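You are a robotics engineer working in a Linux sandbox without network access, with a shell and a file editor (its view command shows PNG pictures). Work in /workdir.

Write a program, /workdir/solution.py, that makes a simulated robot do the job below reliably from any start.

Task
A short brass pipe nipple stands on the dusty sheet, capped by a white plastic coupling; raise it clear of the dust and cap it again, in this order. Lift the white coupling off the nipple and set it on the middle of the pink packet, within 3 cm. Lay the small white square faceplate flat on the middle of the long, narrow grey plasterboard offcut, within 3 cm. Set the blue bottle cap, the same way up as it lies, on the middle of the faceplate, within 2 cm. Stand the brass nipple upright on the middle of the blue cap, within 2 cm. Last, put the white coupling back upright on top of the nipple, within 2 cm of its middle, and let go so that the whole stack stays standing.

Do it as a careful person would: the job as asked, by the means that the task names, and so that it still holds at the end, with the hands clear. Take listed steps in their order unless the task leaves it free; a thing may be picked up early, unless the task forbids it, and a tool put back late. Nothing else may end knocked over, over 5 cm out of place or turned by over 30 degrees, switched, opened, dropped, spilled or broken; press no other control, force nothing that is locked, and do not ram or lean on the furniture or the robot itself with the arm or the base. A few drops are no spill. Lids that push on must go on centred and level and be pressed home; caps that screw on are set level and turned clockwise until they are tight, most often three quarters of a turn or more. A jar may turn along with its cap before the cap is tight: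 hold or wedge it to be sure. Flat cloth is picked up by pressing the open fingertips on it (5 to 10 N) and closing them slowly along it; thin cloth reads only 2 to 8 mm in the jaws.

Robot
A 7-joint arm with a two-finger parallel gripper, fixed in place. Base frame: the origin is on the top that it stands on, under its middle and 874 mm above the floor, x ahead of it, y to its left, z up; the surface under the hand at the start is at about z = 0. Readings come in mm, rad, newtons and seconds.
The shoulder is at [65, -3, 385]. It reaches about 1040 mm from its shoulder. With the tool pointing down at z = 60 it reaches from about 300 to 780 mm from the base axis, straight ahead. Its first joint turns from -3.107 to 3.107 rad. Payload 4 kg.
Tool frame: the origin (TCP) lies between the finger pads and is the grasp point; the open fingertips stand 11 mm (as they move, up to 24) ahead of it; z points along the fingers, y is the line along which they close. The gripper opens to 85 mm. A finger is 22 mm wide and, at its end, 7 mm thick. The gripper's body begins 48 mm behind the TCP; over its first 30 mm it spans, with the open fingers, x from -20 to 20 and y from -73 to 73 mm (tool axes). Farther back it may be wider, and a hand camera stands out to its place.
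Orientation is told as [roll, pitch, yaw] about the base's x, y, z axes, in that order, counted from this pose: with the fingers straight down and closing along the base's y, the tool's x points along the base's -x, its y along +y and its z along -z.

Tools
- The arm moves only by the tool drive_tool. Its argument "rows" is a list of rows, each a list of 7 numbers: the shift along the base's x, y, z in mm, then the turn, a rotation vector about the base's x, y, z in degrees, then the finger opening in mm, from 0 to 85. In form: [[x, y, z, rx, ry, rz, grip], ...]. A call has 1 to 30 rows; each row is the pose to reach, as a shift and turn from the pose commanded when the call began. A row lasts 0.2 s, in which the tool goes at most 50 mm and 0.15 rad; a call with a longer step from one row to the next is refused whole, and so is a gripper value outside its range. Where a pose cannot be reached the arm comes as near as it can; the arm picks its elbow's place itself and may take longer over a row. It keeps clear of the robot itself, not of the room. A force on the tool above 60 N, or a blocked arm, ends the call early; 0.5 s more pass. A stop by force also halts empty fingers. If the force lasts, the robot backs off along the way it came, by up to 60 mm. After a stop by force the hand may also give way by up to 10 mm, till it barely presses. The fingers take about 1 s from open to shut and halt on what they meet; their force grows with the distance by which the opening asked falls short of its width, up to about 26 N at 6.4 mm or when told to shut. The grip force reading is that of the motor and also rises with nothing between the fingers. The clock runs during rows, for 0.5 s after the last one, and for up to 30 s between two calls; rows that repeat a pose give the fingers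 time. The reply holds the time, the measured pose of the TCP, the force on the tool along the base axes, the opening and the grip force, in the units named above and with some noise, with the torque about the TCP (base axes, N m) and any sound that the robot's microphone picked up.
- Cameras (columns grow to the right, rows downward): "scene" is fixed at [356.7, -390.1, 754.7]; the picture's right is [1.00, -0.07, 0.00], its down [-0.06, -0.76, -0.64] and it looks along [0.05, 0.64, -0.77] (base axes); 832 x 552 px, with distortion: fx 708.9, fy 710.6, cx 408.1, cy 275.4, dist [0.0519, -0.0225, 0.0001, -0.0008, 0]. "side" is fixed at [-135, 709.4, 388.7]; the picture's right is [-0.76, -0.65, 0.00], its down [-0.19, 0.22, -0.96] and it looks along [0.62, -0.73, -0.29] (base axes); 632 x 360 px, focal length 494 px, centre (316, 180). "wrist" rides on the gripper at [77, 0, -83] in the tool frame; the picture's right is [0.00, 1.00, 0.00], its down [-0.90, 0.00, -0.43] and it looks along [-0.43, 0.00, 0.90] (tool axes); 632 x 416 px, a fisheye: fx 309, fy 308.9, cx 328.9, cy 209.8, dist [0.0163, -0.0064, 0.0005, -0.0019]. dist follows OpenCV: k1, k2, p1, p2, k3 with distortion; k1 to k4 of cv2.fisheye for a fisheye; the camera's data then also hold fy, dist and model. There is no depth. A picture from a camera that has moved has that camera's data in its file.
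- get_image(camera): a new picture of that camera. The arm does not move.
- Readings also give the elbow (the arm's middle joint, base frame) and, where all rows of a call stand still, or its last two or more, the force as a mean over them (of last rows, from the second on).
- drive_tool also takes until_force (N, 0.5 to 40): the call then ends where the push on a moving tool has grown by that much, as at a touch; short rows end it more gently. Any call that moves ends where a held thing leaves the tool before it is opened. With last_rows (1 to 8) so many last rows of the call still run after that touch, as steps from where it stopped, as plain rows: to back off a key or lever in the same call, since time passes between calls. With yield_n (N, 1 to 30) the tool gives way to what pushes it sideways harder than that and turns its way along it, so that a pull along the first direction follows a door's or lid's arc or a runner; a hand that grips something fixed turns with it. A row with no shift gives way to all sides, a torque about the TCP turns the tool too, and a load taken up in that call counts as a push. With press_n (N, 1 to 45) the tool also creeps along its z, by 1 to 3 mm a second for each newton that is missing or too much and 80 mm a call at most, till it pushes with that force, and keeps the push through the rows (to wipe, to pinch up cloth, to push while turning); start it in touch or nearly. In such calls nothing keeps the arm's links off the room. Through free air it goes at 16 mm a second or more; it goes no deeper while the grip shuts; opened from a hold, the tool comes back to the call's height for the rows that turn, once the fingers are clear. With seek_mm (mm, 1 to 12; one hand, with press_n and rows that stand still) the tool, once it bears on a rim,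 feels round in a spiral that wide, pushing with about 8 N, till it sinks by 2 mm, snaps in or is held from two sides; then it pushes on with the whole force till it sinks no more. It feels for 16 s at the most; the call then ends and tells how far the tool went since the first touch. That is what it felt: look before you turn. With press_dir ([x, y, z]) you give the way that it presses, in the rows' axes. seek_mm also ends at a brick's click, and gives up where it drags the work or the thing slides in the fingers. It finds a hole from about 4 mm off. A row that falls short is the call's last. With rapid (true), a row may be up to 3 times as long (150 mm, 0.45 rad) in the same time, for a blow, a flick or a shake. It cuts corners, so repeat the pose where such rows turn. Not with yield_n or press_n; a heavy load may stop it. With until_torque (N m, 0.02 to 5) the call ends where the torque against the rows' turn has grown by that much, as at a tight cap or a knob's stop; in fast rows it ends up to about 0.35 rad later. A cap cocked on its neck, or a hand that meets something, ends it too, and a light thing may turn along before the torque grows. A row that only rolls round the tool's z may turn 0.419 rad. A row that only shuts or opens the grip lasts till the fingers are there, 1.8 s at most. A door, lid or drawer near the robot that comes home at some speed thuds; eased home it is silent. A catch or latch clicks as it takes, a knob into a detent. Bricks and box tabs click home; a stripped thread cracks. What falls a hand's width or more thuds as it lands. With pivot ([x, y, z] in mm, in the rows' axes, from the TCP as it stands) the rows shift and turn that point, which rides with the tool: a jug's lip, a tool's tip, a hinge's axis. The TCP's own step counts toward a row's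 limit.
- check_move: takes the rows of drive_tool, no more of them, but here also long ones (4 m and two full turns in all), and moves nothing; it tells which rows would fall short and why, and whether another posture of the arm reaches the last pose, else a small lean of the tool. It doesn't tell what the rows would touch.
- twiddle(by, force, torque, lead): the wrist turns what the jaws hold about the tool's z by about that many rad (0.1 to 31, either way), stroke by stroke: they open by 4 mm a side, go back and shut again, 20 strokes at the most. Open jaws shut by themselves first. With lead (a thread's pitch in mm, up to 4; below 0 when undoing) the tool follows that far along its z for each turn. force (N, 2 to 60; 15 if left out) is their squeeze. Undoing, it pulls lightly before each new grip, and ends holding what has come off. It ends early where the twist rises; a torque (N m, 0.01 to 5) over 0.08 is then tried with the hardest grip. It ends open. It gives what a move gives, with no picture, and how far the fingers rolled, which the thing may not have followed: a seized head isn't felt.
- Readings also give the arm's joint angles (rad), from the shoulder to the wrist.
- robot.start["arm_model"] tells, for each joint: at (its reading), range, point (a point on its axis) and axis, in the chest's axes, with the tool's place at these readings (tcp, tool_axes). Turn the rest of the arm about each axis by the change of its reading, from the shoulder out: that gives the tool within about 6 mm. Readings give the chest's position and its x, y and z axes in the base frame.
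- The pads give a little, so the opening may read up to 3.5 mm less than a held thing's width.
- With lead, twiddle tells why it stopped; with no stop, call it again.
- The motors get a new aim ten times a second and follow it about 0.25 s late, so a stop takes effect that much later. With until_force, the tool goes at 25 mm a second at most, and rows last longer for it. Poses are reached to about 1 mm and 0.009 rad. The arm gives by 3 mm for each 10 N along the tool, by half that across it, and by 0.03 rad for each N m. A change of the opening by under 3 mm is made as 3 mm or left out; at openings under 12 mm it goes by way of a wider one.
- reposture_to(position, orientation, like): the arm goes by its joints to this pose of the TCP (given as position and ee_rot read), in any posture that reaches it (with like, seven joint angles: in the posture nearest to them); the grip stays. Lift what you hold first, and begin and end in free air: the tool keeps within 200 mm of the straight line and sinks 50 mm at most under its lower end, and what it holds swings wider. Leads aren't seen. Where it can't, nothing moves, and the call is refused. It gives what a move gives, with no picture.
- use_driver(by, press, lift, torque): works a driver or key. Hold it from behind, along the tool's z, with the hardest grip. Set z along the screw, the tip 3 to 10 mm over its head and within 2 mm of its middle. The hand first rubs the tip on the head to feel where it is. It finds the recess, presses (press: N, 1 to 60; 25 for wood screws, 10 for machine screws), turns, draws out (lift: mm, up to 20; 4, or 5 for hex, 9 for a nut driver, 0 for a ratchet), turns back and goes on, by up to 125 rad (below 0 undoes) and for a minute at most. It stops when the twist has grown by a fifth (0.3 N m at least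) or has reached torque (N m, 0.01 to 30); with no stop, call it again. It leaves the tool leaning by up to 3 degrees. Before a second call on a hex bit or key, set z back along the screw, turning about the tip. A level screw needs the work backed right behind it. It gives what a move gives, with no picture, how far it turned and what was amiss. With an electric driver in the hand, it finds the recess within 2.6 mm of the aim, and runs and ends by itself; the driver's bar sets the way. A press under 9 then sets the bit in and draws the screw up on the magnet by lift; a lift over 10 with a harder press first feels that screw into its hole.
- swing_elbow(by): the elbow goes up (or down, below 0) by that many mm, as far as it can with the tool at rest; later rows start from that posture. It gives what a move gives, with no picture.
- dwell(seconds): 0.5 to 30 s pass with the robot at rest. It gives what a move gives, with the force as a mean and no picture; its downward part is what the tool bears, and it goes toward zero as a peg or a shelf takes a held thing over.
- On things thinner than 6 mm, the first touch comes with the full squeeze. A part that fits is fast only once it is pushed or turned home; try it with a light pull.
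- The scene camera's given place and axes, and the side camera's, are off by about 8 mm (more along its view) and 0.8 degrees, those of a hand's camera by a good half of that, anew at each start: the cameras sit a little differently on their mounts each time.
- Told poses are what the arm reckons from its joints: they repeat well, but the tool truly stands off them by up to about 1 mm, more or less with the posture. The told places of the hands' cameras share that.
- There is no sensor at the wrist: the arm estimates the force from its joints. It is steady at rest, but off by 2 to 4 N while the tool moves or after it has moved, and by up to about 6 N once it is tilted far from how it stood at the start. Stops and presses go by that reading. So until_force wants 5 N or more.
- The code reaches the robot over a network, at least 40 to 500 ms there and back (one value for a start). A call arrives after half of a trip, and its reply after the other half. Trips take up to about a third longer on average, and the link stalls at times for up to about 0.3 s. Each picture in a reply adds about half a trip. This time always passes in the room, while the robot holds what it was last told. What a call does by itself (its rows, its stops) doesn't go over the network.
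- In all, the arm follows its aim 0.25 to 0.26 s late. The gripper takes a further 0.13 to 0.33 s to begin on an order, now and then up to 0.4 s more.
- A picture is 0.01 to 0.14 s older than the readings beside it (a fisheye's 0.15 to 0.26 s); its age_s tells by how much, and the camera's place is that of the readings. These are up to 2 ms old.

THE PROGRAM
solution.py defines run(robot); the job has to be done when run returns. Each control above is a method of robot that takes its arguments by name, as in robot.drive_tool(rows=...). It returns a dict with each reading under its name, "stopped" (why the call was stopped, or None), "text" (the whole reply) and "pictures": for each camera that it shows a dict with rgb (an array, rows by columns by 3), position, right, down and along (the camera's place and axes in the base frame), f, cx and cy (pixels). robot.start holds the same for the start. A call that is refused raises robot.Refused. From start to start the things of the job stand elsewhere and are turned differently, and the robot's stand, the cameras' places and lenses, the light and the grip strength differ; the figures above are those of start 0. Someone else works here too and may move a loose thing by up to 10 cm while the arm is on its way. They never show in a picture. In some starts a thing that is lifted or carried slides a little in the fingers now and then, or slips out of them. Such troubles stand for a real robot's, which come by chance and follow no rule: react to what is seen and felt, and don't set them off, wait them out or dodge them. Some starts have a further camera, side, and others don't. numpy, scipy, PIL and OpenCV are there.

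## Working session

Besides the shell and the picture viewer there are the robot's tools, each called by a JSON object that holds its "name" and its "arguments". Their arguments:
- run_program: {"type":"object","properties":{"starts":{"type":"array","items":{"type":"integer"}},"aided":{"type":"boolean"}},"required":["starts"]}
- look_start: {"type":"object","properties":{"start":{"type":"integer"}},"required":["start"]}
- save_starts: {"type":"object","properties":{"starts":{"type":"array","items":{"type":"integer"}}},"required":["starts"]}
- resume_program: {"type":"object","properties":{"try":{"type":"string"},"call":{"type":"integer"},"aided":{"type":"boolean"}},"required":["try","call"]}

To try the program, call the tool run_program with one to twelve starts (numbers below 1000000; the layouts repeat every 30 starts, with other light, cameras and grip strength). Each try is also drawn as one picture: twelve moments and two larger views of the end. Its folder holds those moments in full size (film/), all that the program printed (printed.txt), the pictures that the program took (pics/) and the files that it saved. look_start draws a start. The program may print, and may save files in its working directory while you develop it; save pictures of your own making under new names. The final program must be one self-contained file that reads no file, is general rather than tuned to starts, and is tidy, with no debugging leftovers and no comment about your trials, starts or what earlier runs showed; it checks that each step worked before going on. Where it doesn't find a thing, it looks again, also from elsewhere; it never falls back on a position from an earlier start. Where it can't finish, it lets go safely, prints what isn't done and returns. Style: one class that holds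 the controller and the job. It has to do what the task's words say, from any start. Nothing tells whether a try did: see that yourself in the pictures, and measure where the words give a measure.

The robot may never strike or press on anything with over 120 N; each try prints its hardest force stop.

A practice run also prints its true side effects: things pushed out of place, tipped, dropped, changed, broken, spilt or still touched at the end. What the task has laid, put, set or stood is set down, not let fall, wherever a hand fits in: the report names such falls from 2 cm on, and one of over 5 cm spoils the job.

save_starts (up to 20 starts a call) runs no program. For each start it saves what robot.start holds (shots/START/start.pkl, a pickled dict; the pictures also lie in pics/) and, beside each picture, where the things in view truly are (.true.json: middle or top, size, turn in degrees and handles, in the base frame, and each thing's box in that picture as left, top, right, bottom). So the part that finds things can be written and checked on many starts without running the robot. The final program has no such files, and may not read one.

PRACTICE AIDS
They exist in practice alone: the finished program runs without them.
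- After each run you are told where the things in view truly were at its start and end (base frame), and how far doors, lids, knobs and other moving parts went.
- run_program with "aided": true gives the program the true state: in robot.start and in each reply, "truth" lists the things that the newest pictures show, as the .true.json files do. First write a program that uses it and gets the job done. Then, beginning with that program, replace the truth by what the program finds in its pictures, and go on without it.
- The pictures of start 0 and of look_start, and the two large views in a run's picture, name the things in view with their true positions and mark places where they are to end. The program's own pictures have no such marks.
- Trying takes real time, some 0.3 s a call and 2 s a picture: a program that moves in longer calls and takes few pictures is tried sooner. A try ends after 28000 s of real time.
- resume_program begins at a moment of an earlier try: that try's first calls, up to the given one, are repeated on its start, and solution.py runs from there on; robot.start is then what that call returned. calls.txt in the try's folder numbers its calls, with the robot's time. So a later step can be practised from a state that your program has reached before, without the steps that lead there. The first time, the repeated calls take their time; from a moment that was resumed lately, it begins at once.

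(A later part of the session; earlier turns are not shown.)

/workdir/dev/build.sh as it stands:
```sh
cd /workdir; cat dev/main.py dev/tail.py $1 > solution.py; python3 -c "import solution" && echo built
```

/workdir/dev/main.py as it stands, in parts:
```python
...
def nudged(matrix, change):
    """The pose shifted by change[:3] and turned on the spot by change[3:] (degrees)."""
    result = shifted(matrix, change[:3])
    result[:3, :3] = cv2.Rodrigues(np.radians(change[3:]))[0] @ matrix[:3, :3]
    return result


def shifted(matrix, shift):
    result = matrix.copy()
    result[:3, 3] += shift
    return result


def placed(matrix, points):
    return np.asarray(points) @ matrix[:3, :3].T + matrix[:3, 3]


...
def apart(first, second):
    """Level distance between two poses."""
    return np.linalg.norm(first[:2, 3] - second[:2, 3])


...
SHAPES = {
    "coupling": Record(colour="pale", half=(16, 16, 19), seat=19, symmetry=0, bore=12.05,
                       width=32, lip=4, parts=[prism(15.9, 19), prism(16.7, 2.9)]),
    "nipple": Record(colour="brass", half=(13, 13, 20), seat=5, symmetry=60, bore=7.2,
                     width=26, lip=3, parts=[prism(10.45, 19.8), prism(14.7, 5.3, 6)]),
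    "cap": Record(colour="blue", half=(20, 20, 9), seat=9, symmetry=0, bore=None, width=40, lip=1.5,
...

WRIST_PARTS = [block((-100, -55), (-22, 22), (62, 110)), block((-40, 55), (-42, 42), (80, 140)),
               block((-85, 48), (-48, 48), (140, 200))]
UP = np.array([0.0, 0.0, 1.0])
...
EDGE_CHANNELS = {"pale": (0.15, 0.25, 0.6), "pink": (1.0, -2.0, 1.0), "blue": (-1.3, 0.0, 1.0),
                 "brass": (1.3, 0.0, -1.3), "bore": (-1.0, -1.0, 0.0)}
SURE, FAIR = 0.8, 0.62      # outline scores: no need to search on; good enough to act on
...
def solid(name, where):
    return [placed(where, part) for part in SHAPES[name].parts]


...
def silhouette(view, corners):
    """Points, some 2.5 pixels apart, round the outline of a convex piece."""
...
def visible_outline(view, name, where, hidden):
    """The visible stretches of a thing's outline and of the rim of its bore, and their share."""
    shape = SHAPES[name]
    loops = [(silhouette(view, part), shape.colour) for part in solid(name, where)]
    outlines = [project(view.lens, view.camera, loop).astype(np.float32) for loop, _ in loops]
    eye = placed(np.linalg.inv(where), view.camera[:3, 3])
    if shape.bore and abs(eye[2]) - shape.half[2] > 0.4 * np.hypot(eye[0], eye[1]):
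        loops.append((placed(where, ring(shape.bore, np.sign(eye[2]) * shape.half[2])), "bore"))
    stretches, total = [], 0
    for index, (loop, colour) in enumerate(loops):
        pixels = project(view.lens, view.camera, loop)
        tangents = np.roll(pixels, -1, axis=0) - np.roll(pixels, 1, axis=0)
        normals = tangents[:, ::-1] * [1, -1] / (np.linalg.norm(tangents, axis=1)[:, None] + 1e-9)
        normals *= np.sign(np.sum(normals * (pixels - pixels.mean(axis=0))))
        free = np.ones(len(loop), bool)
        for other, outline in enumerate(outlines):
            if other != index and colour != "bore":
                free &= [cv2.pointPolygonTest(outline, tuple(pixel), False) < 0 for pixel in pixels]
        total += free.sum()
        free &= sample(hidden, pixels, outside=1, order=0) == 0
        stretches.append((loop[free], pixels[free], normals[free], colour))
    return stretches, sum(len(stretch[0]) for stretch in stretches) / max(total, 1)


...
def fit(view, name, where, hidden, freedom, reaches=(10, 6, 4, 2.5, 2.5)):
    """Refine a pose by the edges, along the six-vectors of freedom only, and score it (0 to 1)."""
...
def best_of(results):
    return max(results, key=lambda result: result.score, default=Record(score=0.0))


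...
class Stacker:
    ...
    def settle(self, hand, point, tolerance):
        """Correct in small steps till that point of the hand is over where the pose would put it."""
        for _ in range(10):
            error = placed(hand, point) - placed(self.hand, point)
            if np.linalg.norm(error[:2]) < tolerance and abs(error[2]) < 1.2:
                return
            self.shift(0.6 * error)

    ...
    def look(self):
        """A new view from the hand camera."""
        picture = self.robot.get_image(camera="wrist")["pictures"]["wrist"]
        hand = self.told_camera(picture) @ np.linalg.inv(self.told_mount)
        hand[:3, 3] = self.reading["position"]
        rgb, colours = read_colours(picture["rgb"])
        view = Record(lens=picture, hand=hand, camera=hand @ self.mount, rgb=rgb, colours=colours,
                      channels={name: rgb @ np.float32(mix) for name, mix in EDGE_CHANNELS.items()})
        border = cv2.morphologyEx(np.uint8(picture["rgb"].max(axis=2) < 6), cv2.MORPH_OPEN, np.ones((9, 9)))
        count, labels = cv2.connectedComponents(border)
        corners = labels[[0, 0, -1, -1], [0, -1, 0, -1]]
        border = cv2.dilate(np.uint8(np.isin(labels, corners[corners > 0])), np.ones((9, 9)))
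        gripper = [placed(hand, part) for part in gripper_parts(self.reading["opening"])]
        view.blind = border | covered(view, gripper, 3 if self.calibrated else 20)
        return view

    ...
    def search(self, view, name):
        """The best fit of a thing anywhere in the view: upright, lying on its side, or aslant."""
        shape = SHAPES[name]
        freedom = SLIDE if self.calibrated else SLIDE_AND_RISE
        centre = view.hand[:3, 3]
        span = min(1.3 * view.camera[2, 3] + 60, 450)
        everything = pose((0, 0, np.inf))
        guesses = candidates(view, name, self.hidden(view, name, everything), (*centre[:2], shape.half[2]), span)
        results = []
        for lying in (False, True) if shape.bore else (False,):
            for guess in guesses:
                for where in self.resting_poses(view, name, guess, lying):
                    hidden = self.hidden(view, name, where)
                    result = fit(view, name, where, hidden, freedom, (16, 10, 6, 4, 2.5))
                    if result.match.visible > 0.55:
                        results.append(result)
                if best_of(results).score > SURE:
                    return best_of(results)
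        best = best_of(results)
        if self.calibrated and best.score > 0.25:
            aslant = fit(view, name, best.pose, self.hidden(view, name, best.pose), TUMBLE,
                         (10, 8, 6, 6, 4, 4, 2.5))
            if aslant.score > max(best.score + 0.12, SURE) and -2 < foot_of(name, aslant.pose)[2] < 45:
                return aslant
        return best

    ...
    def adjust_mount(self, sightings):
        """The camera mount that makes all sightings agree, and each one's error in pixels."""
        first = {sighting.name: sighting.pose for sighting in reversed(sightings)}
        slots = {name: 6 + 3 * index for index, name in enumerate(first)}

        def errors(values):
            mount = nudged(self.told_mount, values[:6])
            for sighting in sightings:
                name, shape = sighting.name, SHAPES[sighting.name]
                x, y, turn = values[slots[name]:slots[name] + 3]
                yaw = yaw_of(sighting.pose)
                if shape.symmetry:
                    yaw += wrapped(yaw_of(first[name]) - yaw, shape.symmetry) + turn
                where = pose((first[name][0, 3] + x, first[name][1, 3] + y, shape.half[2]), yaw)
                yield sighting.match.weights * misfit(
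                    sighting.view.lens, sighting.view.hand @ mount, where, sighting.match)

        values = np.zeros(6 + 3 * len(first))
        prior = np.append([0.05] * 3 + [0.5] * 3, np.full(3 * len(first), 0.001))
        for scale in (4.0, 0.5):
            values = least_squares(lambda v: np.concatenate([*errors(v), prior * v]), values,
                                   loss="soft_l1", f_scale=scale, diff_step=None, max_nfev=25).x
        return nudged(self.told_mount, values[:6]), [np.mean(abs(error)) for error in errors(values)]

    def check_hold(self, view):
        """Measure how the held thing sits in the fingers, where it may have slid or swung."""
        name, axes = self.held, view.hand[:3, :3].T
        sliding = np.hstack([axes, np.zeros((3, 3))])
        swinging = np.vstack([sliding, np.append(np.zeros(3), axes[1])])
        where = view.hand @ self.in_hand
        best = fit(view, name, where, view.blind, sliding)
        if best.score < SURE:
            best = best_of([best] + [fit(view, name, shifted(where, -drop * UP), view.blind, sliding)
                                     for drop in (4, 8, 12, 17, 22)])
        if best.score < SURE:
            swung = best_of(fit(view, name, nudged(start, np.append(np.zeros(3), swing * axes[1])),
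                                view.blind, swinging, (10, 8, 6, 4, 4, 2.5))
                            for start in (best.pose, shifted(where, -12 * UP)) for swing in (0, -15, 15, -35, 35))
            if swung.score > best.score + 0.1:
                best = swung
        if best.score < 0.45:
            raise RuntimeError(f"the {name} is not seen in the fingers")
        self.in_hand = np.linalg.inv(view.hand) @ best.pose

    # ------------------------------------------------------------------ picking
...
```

View /workdir/dev/m.jpg

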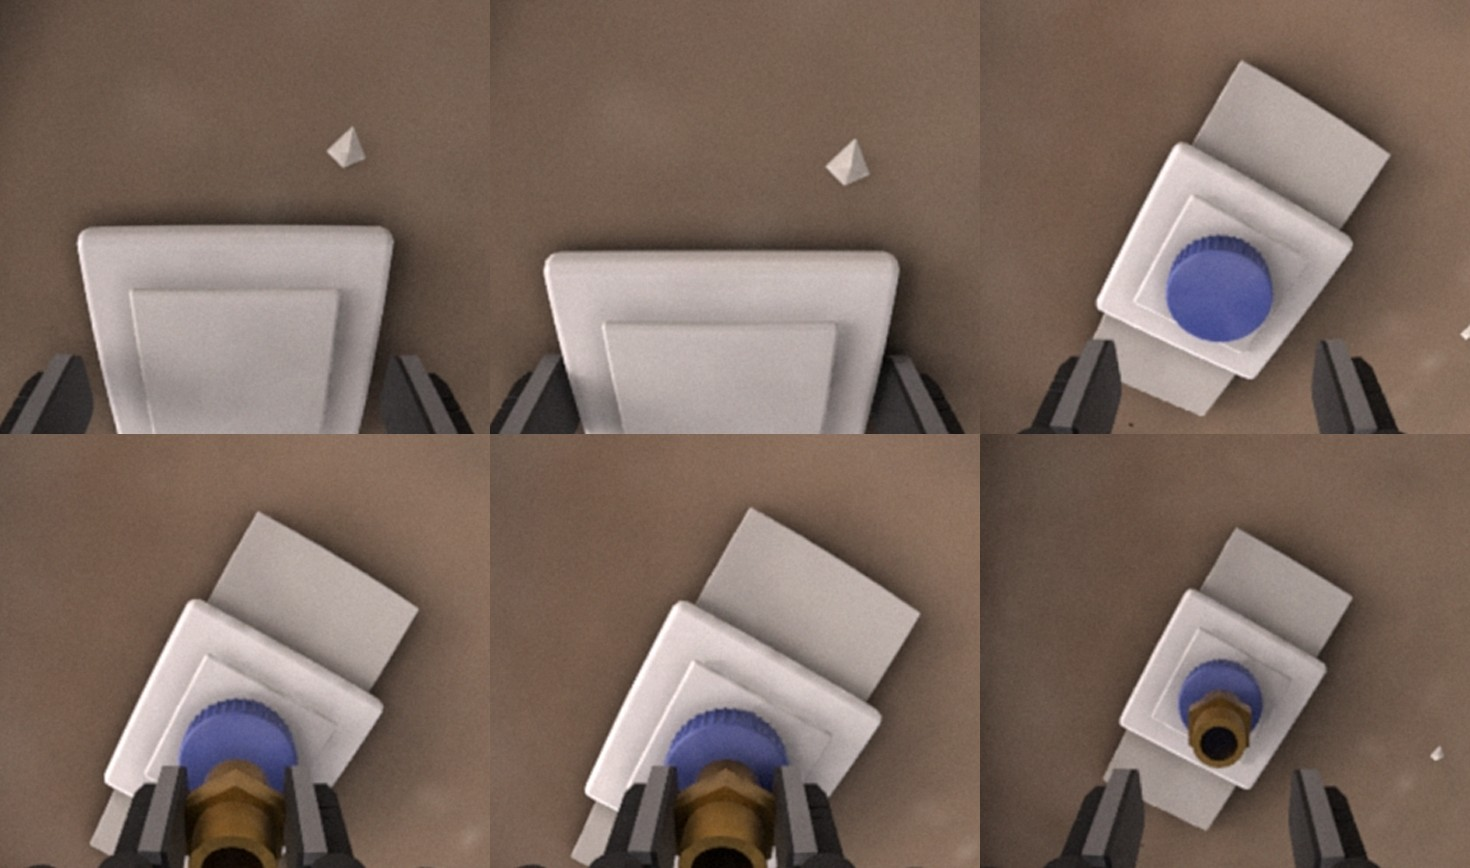

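```bash
cd /workdir/dev && python3 - <<'EOF'
s=open('main.py').read()
def rep(a,b):
    global s
    assert s.count(a)==1,(s.count(a),a)
    s=s.replace(a,b)
rep('''    shape = SHAPES[name]
    loops = [(silhouette(view, part), shape.colour) for part in solid(name, where)]
''','''    shape, parts = SHAPES[name], solid(name, where)
    if name == "cap" and view.faceplate is not None and apart(where, view.faceplate) < 25:
        parts[0][:, 2] = np.maximum(parts[0][:, 2], view.faceplate[2, 3] + PANEL_TOP)
    loops = [(silhouette(view, part), shape.colour) for part in parts]
''')
rep('''WRIST_PARTS = [''','''PANEL_TOP = 8.5             # over the faceplate's middle; its raised panel hides the cap's foot
WRIST_PARTS = [''')
rep('''        view = Record(lens=picture, hand=hand, camera=hand @ self.mount, rgb=rgb, colours=colours,
                      channels={name: rgb @ np.float32(mix) for name, mix in EDGE_CHANNELS.items()})
''','''        view = Record(lens=picture, hand=hand, camera=hand @ self.mount, rgb=rgb, colours=colours,
                      channels={name: rgb @ np.float32(mix) for name, mix in EDGE_CHANNELS.items()},
                      faceplate=self.things.get("faceplate"))
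''')
rep("count, labels = cv2.connectedComponents(border)","labels = cv2.connectedComponents(border)[1]")
rep(", diff_step=None","")
rep('''        if best.score < SURE:
            best = best_of([best] + [fit(view, name, shifted(where, -drop * UP), view.blind, sliding)
                                     for drop in (4, 8, 12, 17, 22)])
        if best.score < SURE:
            swung = best_of(fit(view, name, nudged(start, np.append(np.zeros(3), swing * axes[1])),
                                view.blind, swinging, (10, 8, 6, 4, 4, 2.5))
                            for start in (best.pose, shifted(where, -12 * UP)) for swing in (0, -15, 15, -35, 35))
            if swung.score > best.score + 0.1:
                best = swung
        if best.score < 0.45:
''','''        if best.score < SURE:
            slid = best_of(fit(view, name, shifted(where, -drop * UP), view.blind, sliding)
                           for drop in (4, 8, 12, 17, 22))
            if slid.score > max(best.score + 0.1, FAIR):
                best = slid
        if best.score < FAIR:
            swung = best_of(fit(view, name, nudged(where, [*(-drop * UP), *(swing * axes[1])]),
                                view.blind, swinging, (10, 8, 6, 4, 4, 2.5))
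                            for drop, swing in product((0, 12), (0, -15, 15, -35, 35)))
            if swung.score > max(best.score + 0.2, 0.7):
                best = swung
        if best.score < 0.35:
''')
rep('''        for _ in range(10):
            error = placed(hand, point) - placed(self.hand, point)
            if np.linalg.norm(error[:2]) < tolerance and abs(error[2]) < 1.2:
''','''        for patience in np.linspace(1, 2, 12):
            error = placed(hand, point) - placed(self.hand, point)
            if np.linalg.norm(error[:2]) < patience * tolerance and abs(error[2]) < 1.2:
''')
rep("if self.calibrated and best.score > 0.25:","if self.calibrated and 0.25 < best.score < 0.72:")
open('main.py','w').write(s)
EOF
cd .. && sh dev/build.sh
```

```text
built
```

{"name": "run_program", "arguments": {"starts": [0,2,14,21,19,6,11,3], "aided": true}}

```text
start 0: the program ran to its end; ended at 230 s after 132 calls; force stops 0; side effects: none; picture: runs/008_start0/film.png
truly, at the start (base frame, mm): white pipe coupling middle [750.0, 220.0, 44.0], turned 180.0 degrees; wall plug packet middle [638.0, 8.0, 10.0], turned -45.0 degrees; blank faceplate middle [365.0, 26.0, 5.0], turned 109.0 degrees; plasterboard offcut middle [326.0, 142.0, 6.0], turned -169.0 degrees; bottle cap middle [668.0, 186.0, 9.0], turned -163.0 degrees; brass nipple middle [750.0, 220.0, 20.0], turned 180.0 degrees; red-tipped batten middle [400.0, 412.0, 29.0], turned -159.0 degrees; black pipe socket middle [124.0, 545.0, 29.0], turned 180.0 degrees; plaster flake middle [160.0, 120.0, 3.0], turned -71.0 degrees
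truly, at the end (base frame, mm): white pipe coupling middle [638.0, 7.0, 39.0], turned -141.0 degrees; wall plug packet middle [638.0, 8.0, 10.0], turned -45.0 degrees; blank faceplate middle [326.0, 142.0, 17.0], turned 101.0 degrees; plasterboard offcut middle [326.0, 142.0, 6.0], turned -169.0 degrees; bottle cap middle [326.0, 142.0, 31.0], turned -153.0 degrees; brass nipple middle [288.0, 45.0, 20.0], turned 156.0 degrees; plaster flake middle [240.0, 19.0, 3.0], turned -113.0 degrees; plaster flake middle [160.0, 120.0, 3.0], turned -71.0 degrees; red-tipped batten middle [400.0, 412.0, 29.0], turned -159.0 degrees
truly, parts that move: moisture meter switch turns from 0 (shut) to 90 (open) degrees: 0 at the start, 0 to 0 on the way, 0 at the end; drywall screw gun clutch ring turns from 0 (shut) to 360 (open) degrees: 0 at the start, 0 to 0 on the way, 0 at the end
Trying again: the arm fell short of its path.
Trying again: the arm fell short of its path.
Trying again: the arm fell short of its path.
Trying again: the arm fell short of its path.
Trying again: the arm fell short of its path.
Trying again: the arm fell short of its path.
Trying again: the arm fell short of its path.
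Trying again: the arm fell short of its path.
Trying again: the arm fell short of its path.
Trying again: the arm fell short of its path.
Trying again: the arm fell short of its path.
Trying again: the arm fell short of its path.
Trying again: the arm fell short of its path.
Trying again: the arm fell short of its path.
Trying again: the arm fell short of its path.
Not done: nipple on cap; coupling on nipple

start 2: the program ran to its end; ended at 231 s after 139 calls; force stops 0; side effects: none; picture: runs/008_start2/film.png
truly, at the start (base frame, mm): white pipe coupling middle [750.0, 220.0, 44.0], turned 180.0 degrees; wall plug packet middle [637.0, 83.0, 10.0], turned -166.0 degrees; blank faceplate middle [444.0, 24.0, 5.0], turned 29.0 degrees; plasterboard offcut middle [480.0, 220.0, 6.0], turned 180.0 degrees; bottle cap middle [511.0, 123.0, 9.0], turned -123.0 degrees; brass nipple middle [750.0, 220.0, 20.0], turned 180.0 degrees
truly, at the end (base frame, mm): white pipe coupling middle [481.0, 219.0, 84.0], turned 111.0 degrees; wall plug packet middle [637.0, 83.0, 10.0], turned -166.0 degrees; blank faceplate middle [481.0, 219.0, 17.0], turned 0.0 degrees; plasterboard offcut middle [480.0, 220.0, 6.0], turned 180.0 degrees; bottle cap middle [481.0, 220.0, 30.0], turned -152.0 degrees; brass nipple middle [481.0, 220.0, 59.0], turned -151.0 degrees; red-tipped batten middle [400.0, 412.0, 29.0], turned -159.0 degrees; plaster flake middle [240.0, 19.0, 3.0], turned -113.0 degrees; plaster flake middle [160.0, 120.0, 3.0], turned -71.0 degrees
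truly, parts that move: moisture meter switch turns from 0 (shut) to 90 (open) degrees: 0 at the start, 0 to 0 on the way, 0 at the end
Done: the stack stands, with the coupling back on the nipple.

start 14: the program ran to its end; ended at 221 s after 128 calls; force stops 0; side effects: none; picture: runs/008_start14/film.png
truly, at the start (base frame, mm): white pipe coupling middle [700.0, 220.0, 44.0], turned 180.0 degrees; wall plug packet middle [468.0, 87.0, 10.0], turned -96.0 degrees; blank faceplate middle [403.0, -42.0, 5.0], turned 81.0 degrees; plasterboard offcut middle [430.0, 220.0, 6.0], turned 180.0 degrees; bottle cap middle [630.0, 195.0, 9.0], turned -173.0 degrees; brass nipple middle [700.0, 220.0, 20.0], turned 180.0 degrees; work gloves middle [853.0, 41.0, 13.0], turned 0.0 degrees
truly, at the end (base frame, mm): white pipe coupling middle [431.0, 220.0, 84.0], turned -178.0 degrees; wall plug packet middle [468.0, 87.0, 10.0], turned -96.0 degrees; blank faceplate middle [431.0, 220.0, 17.0], turned 0.0 degrees; plasterboard offcut middle [430.0, 220.0, 6.0], turned -180.0 degrees; bottle cap middle [432.0, 221.0, 30.0], turned -158.0 degrees; brass nipple middle [432.0, 221.0, 59.0], turned -150.0 degrees; red-tipped batten middle [350.0, 413.0, 29.0], turned -159.0 degrees; plaster flake middle [190.0, 19.0, 3.0], turned -113.0 degrees; plaster flake middle [110.0, 120.0, 3.0], turned -71.0 degrees
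truly, parts that move: drywall screw gun clutch ring turns from 0 (shut) to 360 (open) degrees: 0 at the start, 0 to 0 on the way, 0 at the end; far right hatch screw slides from 0 (shut) to 16 (open) mm: 0 at the start, 0 to 0 on the way, 0 at the end
Done: the stack stands, with the coupling back on the nipple.

start 21: the program ran to its end; ended at 441 s after 215 calls; force stops 0; side effects: none; picture: runs/008_start21/film.png
truly, at the start (base frame, mm): white pipe coupling middle [750.0, 220.0, 44.0], turned 180.0 degrees; wall plug packet middle [666.0, -11.0, 10.0], turned -31.0 degrees; blank faceplate middle [376.0, -3.0, 5.0], turned 140.0 degrees; plasterboard offcut middle [324.0, 128.0, 6.0], turned -9.0 degrees; bottle cap middle [733.0, 167.0, 9.0], turned -62.0 degrees; brass nipple middle [750.0, 220.0, 20.0], turned 180.0 degrees
truly, at the end (base frame, mm): white pipe coupling middle [666.0, -12.0, 39.0], turned -136.0 degrees; wall plug packet middle [666.0, -11.0, 10.0], turned -31.0 degrees; blank faceplate middle [325.0, 128.0, 17.0], turned 171.0 degrees; plasterboard offcut middle [324.0, 128.0, 6.0], turned -9.0 degrees; bottle cap middle [326.0, 128.0, 31.0], turned -70.0 degrees; brass nipple middle [292.0, 4.0, 20.0], turned 159.0 degrees; plaster flake middle [240.0, 19.0, 3.0], turned -113.0 degrees; plaster flake middle [160.0, 120.0, 3.0], turned -71.0 degrees; plaster flake middle [-90.0, 129.0, 3.0], turned 88.0 degrees; red-tipped batten middle [400.0, 412.0, 29.0], turned -159.0 degrees
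truly, parts that move: drywall screw gun clutch ring turns from 0 (shut) to 360 (open) degrees: 0 at the start, 0 to 0 on the way, 0 at the end
Trying again: the arm fell short of its path.
Trying again: the arm fell short of its path.
Trying again: the arm fell short of its path.
Trying again: the arm fell short of its path.
Trying again: the arm fell short of its path.
Trying again: the arm fell short of its path.
Trying again: the arm fell short of its path.
Trying again: the arm fell short of its path.
Trying again: the arm fell short of its path.
Trying again: the arm fell short of its path.
Trying again: the arm fell short of its path.
Trying again: the arm fell short of its path.
Trying again: the arm fell short of its path.
Trying again: the arm fell short of its path.
Trying again: the arm fell short of its path.
Not done: nipple on cap; coupling on nipple

start 19: the program ran to its end; ended at 224 s after 141 calls; force stops 0; side effects: none; picture: runs/008_start19/film.png
truly, at the start (base frame, mm): white pipe coupling middle [750.0, 220.0, 44.0], turned 180.0 degrees; wall plug packet middle [469.0, -36.0, 10.0], turned 38.0 degrees; blank faceplate middle [298.0, 171.0, 5.0], turned 96.0 degrees; plasterboard offcut middle [494.0, 126.0, 6.0], turned 177.0 degrees; bottle cap middle [679.0, 156.0, 9.0], turned 30.0 degrees; brass nipple middle [750.0, 220.0, 20.0], turned 180.0 degrees
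truly, at the end (base frame, mm): white pipe coupling middle [495.0, 127.0, 84.0], turned 132.0 degrees; wall plug packet middle [469.0, -36.0, 10.0], turned 38.0 degrees; blank faceplate middle [494.0, 126.0, 17.0], turned 88.0 degrees; plasterboard offcut middle [494.0, 126.0, 6.0], turned 177.0 degrees; bottle cap middle [495.0, 126.0, 30.0], turned 27.0 degrees; brass nipple middle [495.0, 127.0, 59.0], turned 162.0 degrees; plaster flake middle [240.0, 19.0, 3.0], turned -113.0 degrees; red-tipped batten middle [400.0, 412.0, 29.0], turned -159.0 degrees; plaster flake middle [160.0, 120.0, 3.0], turned -71.0 degrees; work gloves middle [903.0, 40.0, 13.0], turned 0.0 degrees
truly, parts that move: moisture meter switch turns from 0 (shut) to 90 (open) degrees: 0 at the start, 0 to 0 on the way, 0 at the end
Done: the stack stands, with the coupling back on the nipple.

start 6: the program ran to its end; ended at 216 s after 135 calls; force stops 0; side effects: none; picture: runs/008_start6/film.png
truly, at the start (base frame, mm): white pipe coupling middle [750.0, 220.0, 44.0], turned 180.0 degrees; wall plug packet middle [511.0, 12.0, 10.0], turned 162.0 degrees; blank faceplate middle [395.0, 117.0, 5.0], turned 102.0 degrees; plasterboard offcut middle [480.0, 220.0, 6.0], turned 180.0 degrees; bottle cap middle [604.0, 143.0, 9.0], turned 145.0 degrees; brass nipple middle [750.0, 220.0, 20.0], turned 180.0 degrees
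truly, at the end (base frame, mm): white pipe coupling middle [480.0, 222.0, 84.0], turned -89.0 degrees; wall plug packet middle [511.0, 12.0, 10.0], turned 162.0 degrees; blank faceplate middle [481.0, 220.0, 17.0], turned 90.0 degrees; plasterboard offcut middle [480.0, 220.0, 6.0], turned -180.0 degrees; bottle cap middle [481.0, 221.0, 30.0], turned 174.0 degrees; brass nipple middle [481.0, 222.0, 59.0], turned -179.0 degrees; red-tipped batten middle [400.0, 413.0, 29.0], turned -159.0 degrees; plaster flake middle [240.0, 19.0, 3.0], turned -113.0 degrees; plaster flake middle [160.0, 120.0, 3.0], turned -71.0 degrees
Done: the stack stands, with the coupling back on the nipple.

start 11: the program ran to its end; ended at 287 s after 177 calls; force stops 0; side effects: none; picture: runs/008_start11/film.png
truly, at the start (base frame, mm): white pipe coupling middle [750.0, 220.0, 44.0], turned 180.0 degrees; wall plug packet middle [565.0, -37.0, 10.0], turned -166.0 degrees; blank faceplate middle [418.0, -2.0, 5.0], turned 55.0 degrees; plasterboard offcut middle [405.0, 157.0, 6.0], turned 174.0 degrees; bottle cap middle [722.0, 109.0, 9.0], turned 35.0 degrees; brass nipple middle [750.0, 220.0, 20.0], turned 180.0 degrees; red-tipped batten middle [400.0, 413.0, 29.0], turned -159.0 degrees; plaster flake middle [240.0, 19.0, 3.0], turned -113.0 degrees; plaster flake middle [160.0, 120.0, 3.0], turned -71.0 degrees
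truly, at the end (base frame, mm): white pipe coupling middle [404.0, 156.0, 84.0], turned 122.0 degrees; wall plug packet middle [565.0, -37.0, 10.0], turned -166.0 degrees; blank faceplate middle [406.0, 157.0, 17.0], turned 85.0 degrees; plasterboard offcut middle [405.0, 157.0, 6.0], turned 175.0 degrees; bottle cap middle [406.0, 157.0, 30.0], turned 49.0 degrees; brass nipple middle [405.0, 157.0, 59.0], turned 166.0 degrees; plaster flake middle [240.0, 19.0, 3.0], turned -113.0 degrees; red-tipped batten middle [400.0, 413.0, 29.0], turned -159.0 degrees; plaster flake middle [160.0, 120.0, 3.0], turned -71.0 degrees
truly, parts that move: drywall screw gun clutch ring turns from 0 (shut) to 360 (open) degrees: 0 at the start, 0 to 0 on the way, 0 at the end
Trying again: the faceplate slipped out of the fingers.
Trying again: the cap slipped out of the fingers.
Done: the stack stands, with the coupling back on the nipple.

start 3: the program ran to its end; ended at 209 s after 128 calls; force stops 0; side effects: none; picture: runs/008_start3/film.png
truly, at the start (base frame, mm): white pipe coupling middle [750.0, 220.0, 44.0], turned 180.0 degrees; wall plug packet middle [576.0, -47.0, 10.0], turned -4.0 degrees; blank faceplate middle [454.0, 23.0, 5.0], turned -107.0 degrees; plasterboard offcut middle [385.0, 138.0, 6.0], turned -179.0 degrees; bottle cap middle [592.0, 145.0, 9.0], turned -121.0 degrees; brass nipple middle [750.0, 220.0, 20.0], turned 180.0 degrees
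truly, at the end (base frame, mm): white pipe coupling middle [385.0, 139.0, 84.0], turned 91.0 degrees; wall plug packet middle [576.0, -47.0, 10.0], turned -4.0 degrees; blank faceplate middle [385.0, 138.0, 17.0], turned -89.0 degrees; plasterboard offcut middle [385.0, 138.0, 6.0], turned -179.0 degrees; bottle cap middle [385.0, 138.0, 30.0], turned -120.0 degrees; brass nipple middle [386.0, 139.0, 59.0], turned -179.0 degrees; plaster flake middle [240.0, 19.0, 3.0], turned -113.0 degrees; plaster flake middle [160.0, 120.0, 3.0], turned -71.0 degrees; red-tipped batten middle [400.0, 412.0, 29.0], turned -159.0 degrees
truly, parts that move: moisture meter switch turns from 0 (shut) to 90 (open) degrees: 0 at the start, 0 to 0 on the way, 0 at the end
Done: the stack stands, with the coupling back on the nipple.
```

```bash
cd /workdir; for r in 0 21; do echo == $r; n=$(grep -n 'fell short' runs/008_start$r/out.txt | head -1 | cut -d: -f1); sed -n "$((n-14)),$((n+22))p" runs/008_start$r/out.txt | cut -c1-250; done
```

```text
== 0
 150.1   drive 7 [0.1 0.1 -40.8 0.2 0.1 0.1] -> [749.7 218.5 71.4] [-0.2 8.0 -149.0] F [1.4 -1.1 1.9] op 44.5 q [0.67 0.79 -0.77 1.09 0.57] 
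 150.1  look 32
 150.1    spot 32 nipple [750.7 219.8 20.0] yaw 29.8 tilt 0 score 0.99 vis 1.00 err [0.7 -0.2 0.0] ttilt 0 0.0s
 153.5   drive 12 [-0.0 -0.0 -43.1 0.0 0.0 0.0] -> [750.0 218.6 28.4] [-0.2 8.0 -149.0] F [-0.4 0.2 0.5] op 44.5 q [0.67 0.78 -0.81 1.04 0.58] 
 153.5  look 33
 153.5    spot 33 nipple [750.8 219.5 20.0] yaw 30.1 tilt 0 score 0.93 vis 1.00 err [0.8 -0.5 0.0] ttilt 0 0.0s
 155.8   drive 3 [0.0 0.0 0.0 0.0 0.0 0.0] -> [750.0 218.6 28.7] [-0.2 8.0 -149.0] F [-0.6 0.4 0.9] op 29.7 q [0.67 0.78 -0.81 1.04 0.58] 
 157.5   drive 5 [0.0 0.0 16.0 0.0 0.0 0.0] -> [749.9 218.6 44.6] [-0.2 8.0 -149.0] F [0.1 0.1 3.3] op 29.7 q [0.67 0.78 -0.80 1.06 0.58] 
 157.5  look 34
 157.5    hold 34 nipple [1.18 0.34 -9.81] tilt 8.0 score 0.96 err [0.2 -0.6 -1.3] ttilt 0
 157.5 # place cap 9
 157.5 # approach cap
 161.9   drive 16 [-237.1 -151.4 1.3 -0.1 -0.0 -2.7] -> [512.3 66.5 45.8] [-0.3 7.7 -151.9] F [1.3 -0.5 1.2] op 29.7 q [0.34 1.97 -1.09 0.36 1.40] 
 165.8   drive 18 [-217.6 60.6 43.6 -0.1 -0.3 -2.0] -> [316.7 111.4 86.2] [-0.1 8.2 -153.4] F [-0.5 -0.4 -0.1] op 29.7 q [-1.11 2.53 -1.29 -0.97 1.37]  out of reach, approached as far as the arm can: row 14 (row 14: joint 4 at its end (1 is at the sh
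 165.8 ! approach RuntimeError('the arm fell short of its path')
 165.8 ! place RuntimeError('the arm fell short of its path')
 165.8 # recover
 165.8 # park
 167.3   drive 16 [45.1 -77.8 -40.3 -0.2 0.2 -20.4] -> [314.9 108.9 83.7] [-0.1 7.6 -153.7] F [-0.4 -1.2 0.0] op 29.7 q [-1.50 2.53 -1.40 -1.51 1.48]  out of reach, approached as far as the arm can: row 2 (row 2: joint 4 at its end (1 is at the shoul
 167.3 ! park RuntimeError('the arm fell short of its path')
 167.3 ! recover RuntimeError('the arm fell short of its path')
 167.3 # recover
 167.3 # park
 168.7   drive 16 [45.0 -77.9 -37.8 -0.0 -0.4 -20.4] -> [313.4 106.2 81.1] [0.0 7.4 -154.1] F [1.3 2.1 2.0] op 29.7 q [-1.50 2.53 -1.40 -1.52 1.47]  out of reach, approached as far as the arm can: row 2 (row 2: joint 4 at its end (1 is at the shoulde
 168.7 ! park RuntimeError('the arm fell short of its path')
 168.7 ! recover RuntimeError('the arm fell short of its path')
 168.7 # recover
 168.7 # park
 169.9   drive 2 [0.0 0.0 4.4 0.0 0.0 0.0] -> [312.8 105.8 85.6] [0.0 7.4 -154.1] F [0.1 -0.5 1.3] op 29.7 q [-1.51 2.53 -1.41 -1.52 1.47] 
 171.0   drive 16 [45.6 -77.5 -39.7 0.2 -0.6 -20.5] -> [311.6 103.4 82.6] [0.0 6.8 -154.4] F [0.2 0.0 2.0] op 29.7 q [-1.50 2.53 -1.41 -1.51 1.48]  out of reach, approached as far as the arm can: row 2 (row 2: joint 4 at its end (1 is at the shoulder
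 171.0 ! park RuntimeError('the arm fell short of its path')
 171.0 ! recover RuntimeError('the arm fell short of its path')
 171.0 # recover
 171.0 # park
 172.2   drive 2 [0.0 0.0 3.0 0.0 0.0 0.0] -> [311.9 103.5 85.9] [-0.1 6.8 -154.4] F [0.8 -0.6 1.8] op 29.7 q [-1.51 2.53 -1.43 -1.51 1.48] 
 173.3   drive 17 [103.5 -60.1 -40.0 0.2 -1.1 -18.7] -> [312.4 98.0 83.4] [-0.1 6.8 -154.4] F [0.3 1.3 1.3] op 29.7 q [-1.50 2.53 -1.42 -1.51 1.49]  out of reach, approached as far as the arm can: row 2 (row 2: joint 4 at its end (1 is at the shoulde
 173.3 ! park RuntimeError('the arm fell short of its path')
== 21
 188.3   drive 7 [-0.0 -0.6 -40.0 0.1 0.2 0.1] -> [749.1 219.3 71.8] [0.2 8.0 -151.6] F [0.6 -0.2 2.3] op 44.3 q [-0.54 0.77 0.58 1.03 -0.04] 
 188.3  look 32
 188.3    spot 32 nipple [750.3 220.2 20.0] yaw 30.7 tilt 0 score 0.98 vis 1.00 err [0.3 0.2 0.0] ttilt 0 0.0s
 192.3   drive 12 [-0.0 -0.0 -43.5 0.0 0.0 0.0] -> [749.2 218.7 28.6] [0.2 8.0 -151.6] F [0.1 -0.3 0.8] op 44.3 q [-0.55 0.76 0.62 0.98 -0.05] 
 192.3  look 33
 192.3    spot 33 nipple [750.5 220.3 20.0] yaw 29.7 tilt 0 score 0.90 vis 1.00 err [0.5 0.3 0.0] ttilt 0 0.0s
 195.2   drive 3 [0.0 0.0 0.0 0.0 0.0 0.0] -> [749.3 218.8 29.1] [0.2 8.1 -151.6] F [-0.2 -0.4 1.2] op 29.5 q [-0.55 0.76 0.62 0.98 -0.05] 
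 197.1   drive 5 [0.0 0.0 16.0 0.0 0.0 0.0] -> [749.0 218.8 44.8] [0.2 8.1 -151.6] F [-0.4 0.7 0.0] op 29.5 q [-0.55 0.77 0.61 1.00 -0.05] 
 197.1  look 34
 197.1    hold 34 nipple [0.55 -0.14 -10.23] tilt 8.1 score 0.96 err [-0.3 0.3 -1.4] ttilt 0
 197.1 # place cap 9
 197.1 # approach cap
 202.0   drive 15 [-236.8 -127.5 1.4 0.1 0.0 4.2] -> [512.1 91.1 46.4] [0.1 7.8 -147.3] F [1.4 -0.2 1.3] op 29.5 q [-0.31 1.94 0.81 0.27 -0.34] 
 208.6   drive 16 [-215.1 16.3 43.3 0.3 -0.2 3.3] -> [316.4 101.0 86.1] [-0.2 7.9 -144.2] F [1.1 -0.3 -0.3] op 29.5 q [-1.50 2.53 1.74 1.47 -1.44]  out of reach, approached as far as the arm can: row 13 (row 13: joint 4 at its end (1 is at the should
 208.6 ! approach RuntimeError('the arm fell short of its path')
 208.6 ! place RuntimeError('the arm fell short of its path')
 208.6 # recover
 208.6 # park
 210.1   drive 16 [44.7 -77.5 -39.9 -0.1 -0.2 -31.4] -> [314.0 98.0 83.2] [-0.3 7.3 -144.3] F [0.7 -0.8 0.3] op 29.5 q [-1.49 2.53 1.74 1.47 -1.44]  out of reach, approached as far as the arm can: row 2 (row 2: joint 4 at its end (1 is at the shoulde
 210.1 ! park RuntimeError('the arm fell short of its path')
 210.1 ! recover RuntimeError('the arm fell short of its path')
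 210.1 # recover
 210.1 # park
 211.5   drive 16 [44.6 -77.5 -37.0 -0.0 -0.8 -31.9] -> [312.8 95.0 81.4] [-0.5 6.9 -144.8] F [0.5 -0.6 0.3] op 29.5 q [-1.50 2.53 1.73 1.48 -1.43]  out of reach, approached as far as the arm can: row 2 (row 2: joint 4 at its end (1 is at the shoulde
 211.5 ! park RuntimeError('the arm fell short of its path')
 211.5 ! recover RuntimeError('the arm fell short of its path')
 211.5 # recover
 211.5 # park
 212.9   drive 2 [0.0 0.0 4.6 0.0 0.0 0.0] -> [313.0 95.2 85.9] [-0.5 6.9 -144.8] F [0.6 -1.4 0.1] op 29.5 q [-1.51 2.53 1.72 1.48 -1.43] 
 214.4   drive 17 [59.3 -103.7 -39.7 -0.1 -1.3 -36.8] -> [311.6 91.3 83.8] [-0.7 6.4 -145.4] F [0.2 -1.2 0.6] op 29.5 q [-1.50 2.53 1.71 1.48 -1.42]  out of reach, approached as far as the arm can: row 2 (row 2: joint 4 at its end (1 is at the should
 214.4 ! park RuntimeError('the arm fell short of its path')
 214.4 ! recover RuntimeError('the arm fell short of its path')
 214.4 # recover
 214.4 # park
 215.9   drive 14 [59.4 -103.5 -37.6 -0.2 -1.8 -36.9] -> [311.0 87.9 83.7] [-0.7 6.4 -146.3] F [0.4 -0.1 0.2] op 29.5 q [-1.50 2.53 1.72 1.48 -1.44]  out of reach, approached as far as the arm can: row 2 (row 2: joint 4 at its end (1 is at the should
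 215.9 ! park RuntimeError('the arm fell short of its path')
 215.9 ! recover RuntimeError('the arm fell short of its path')
```

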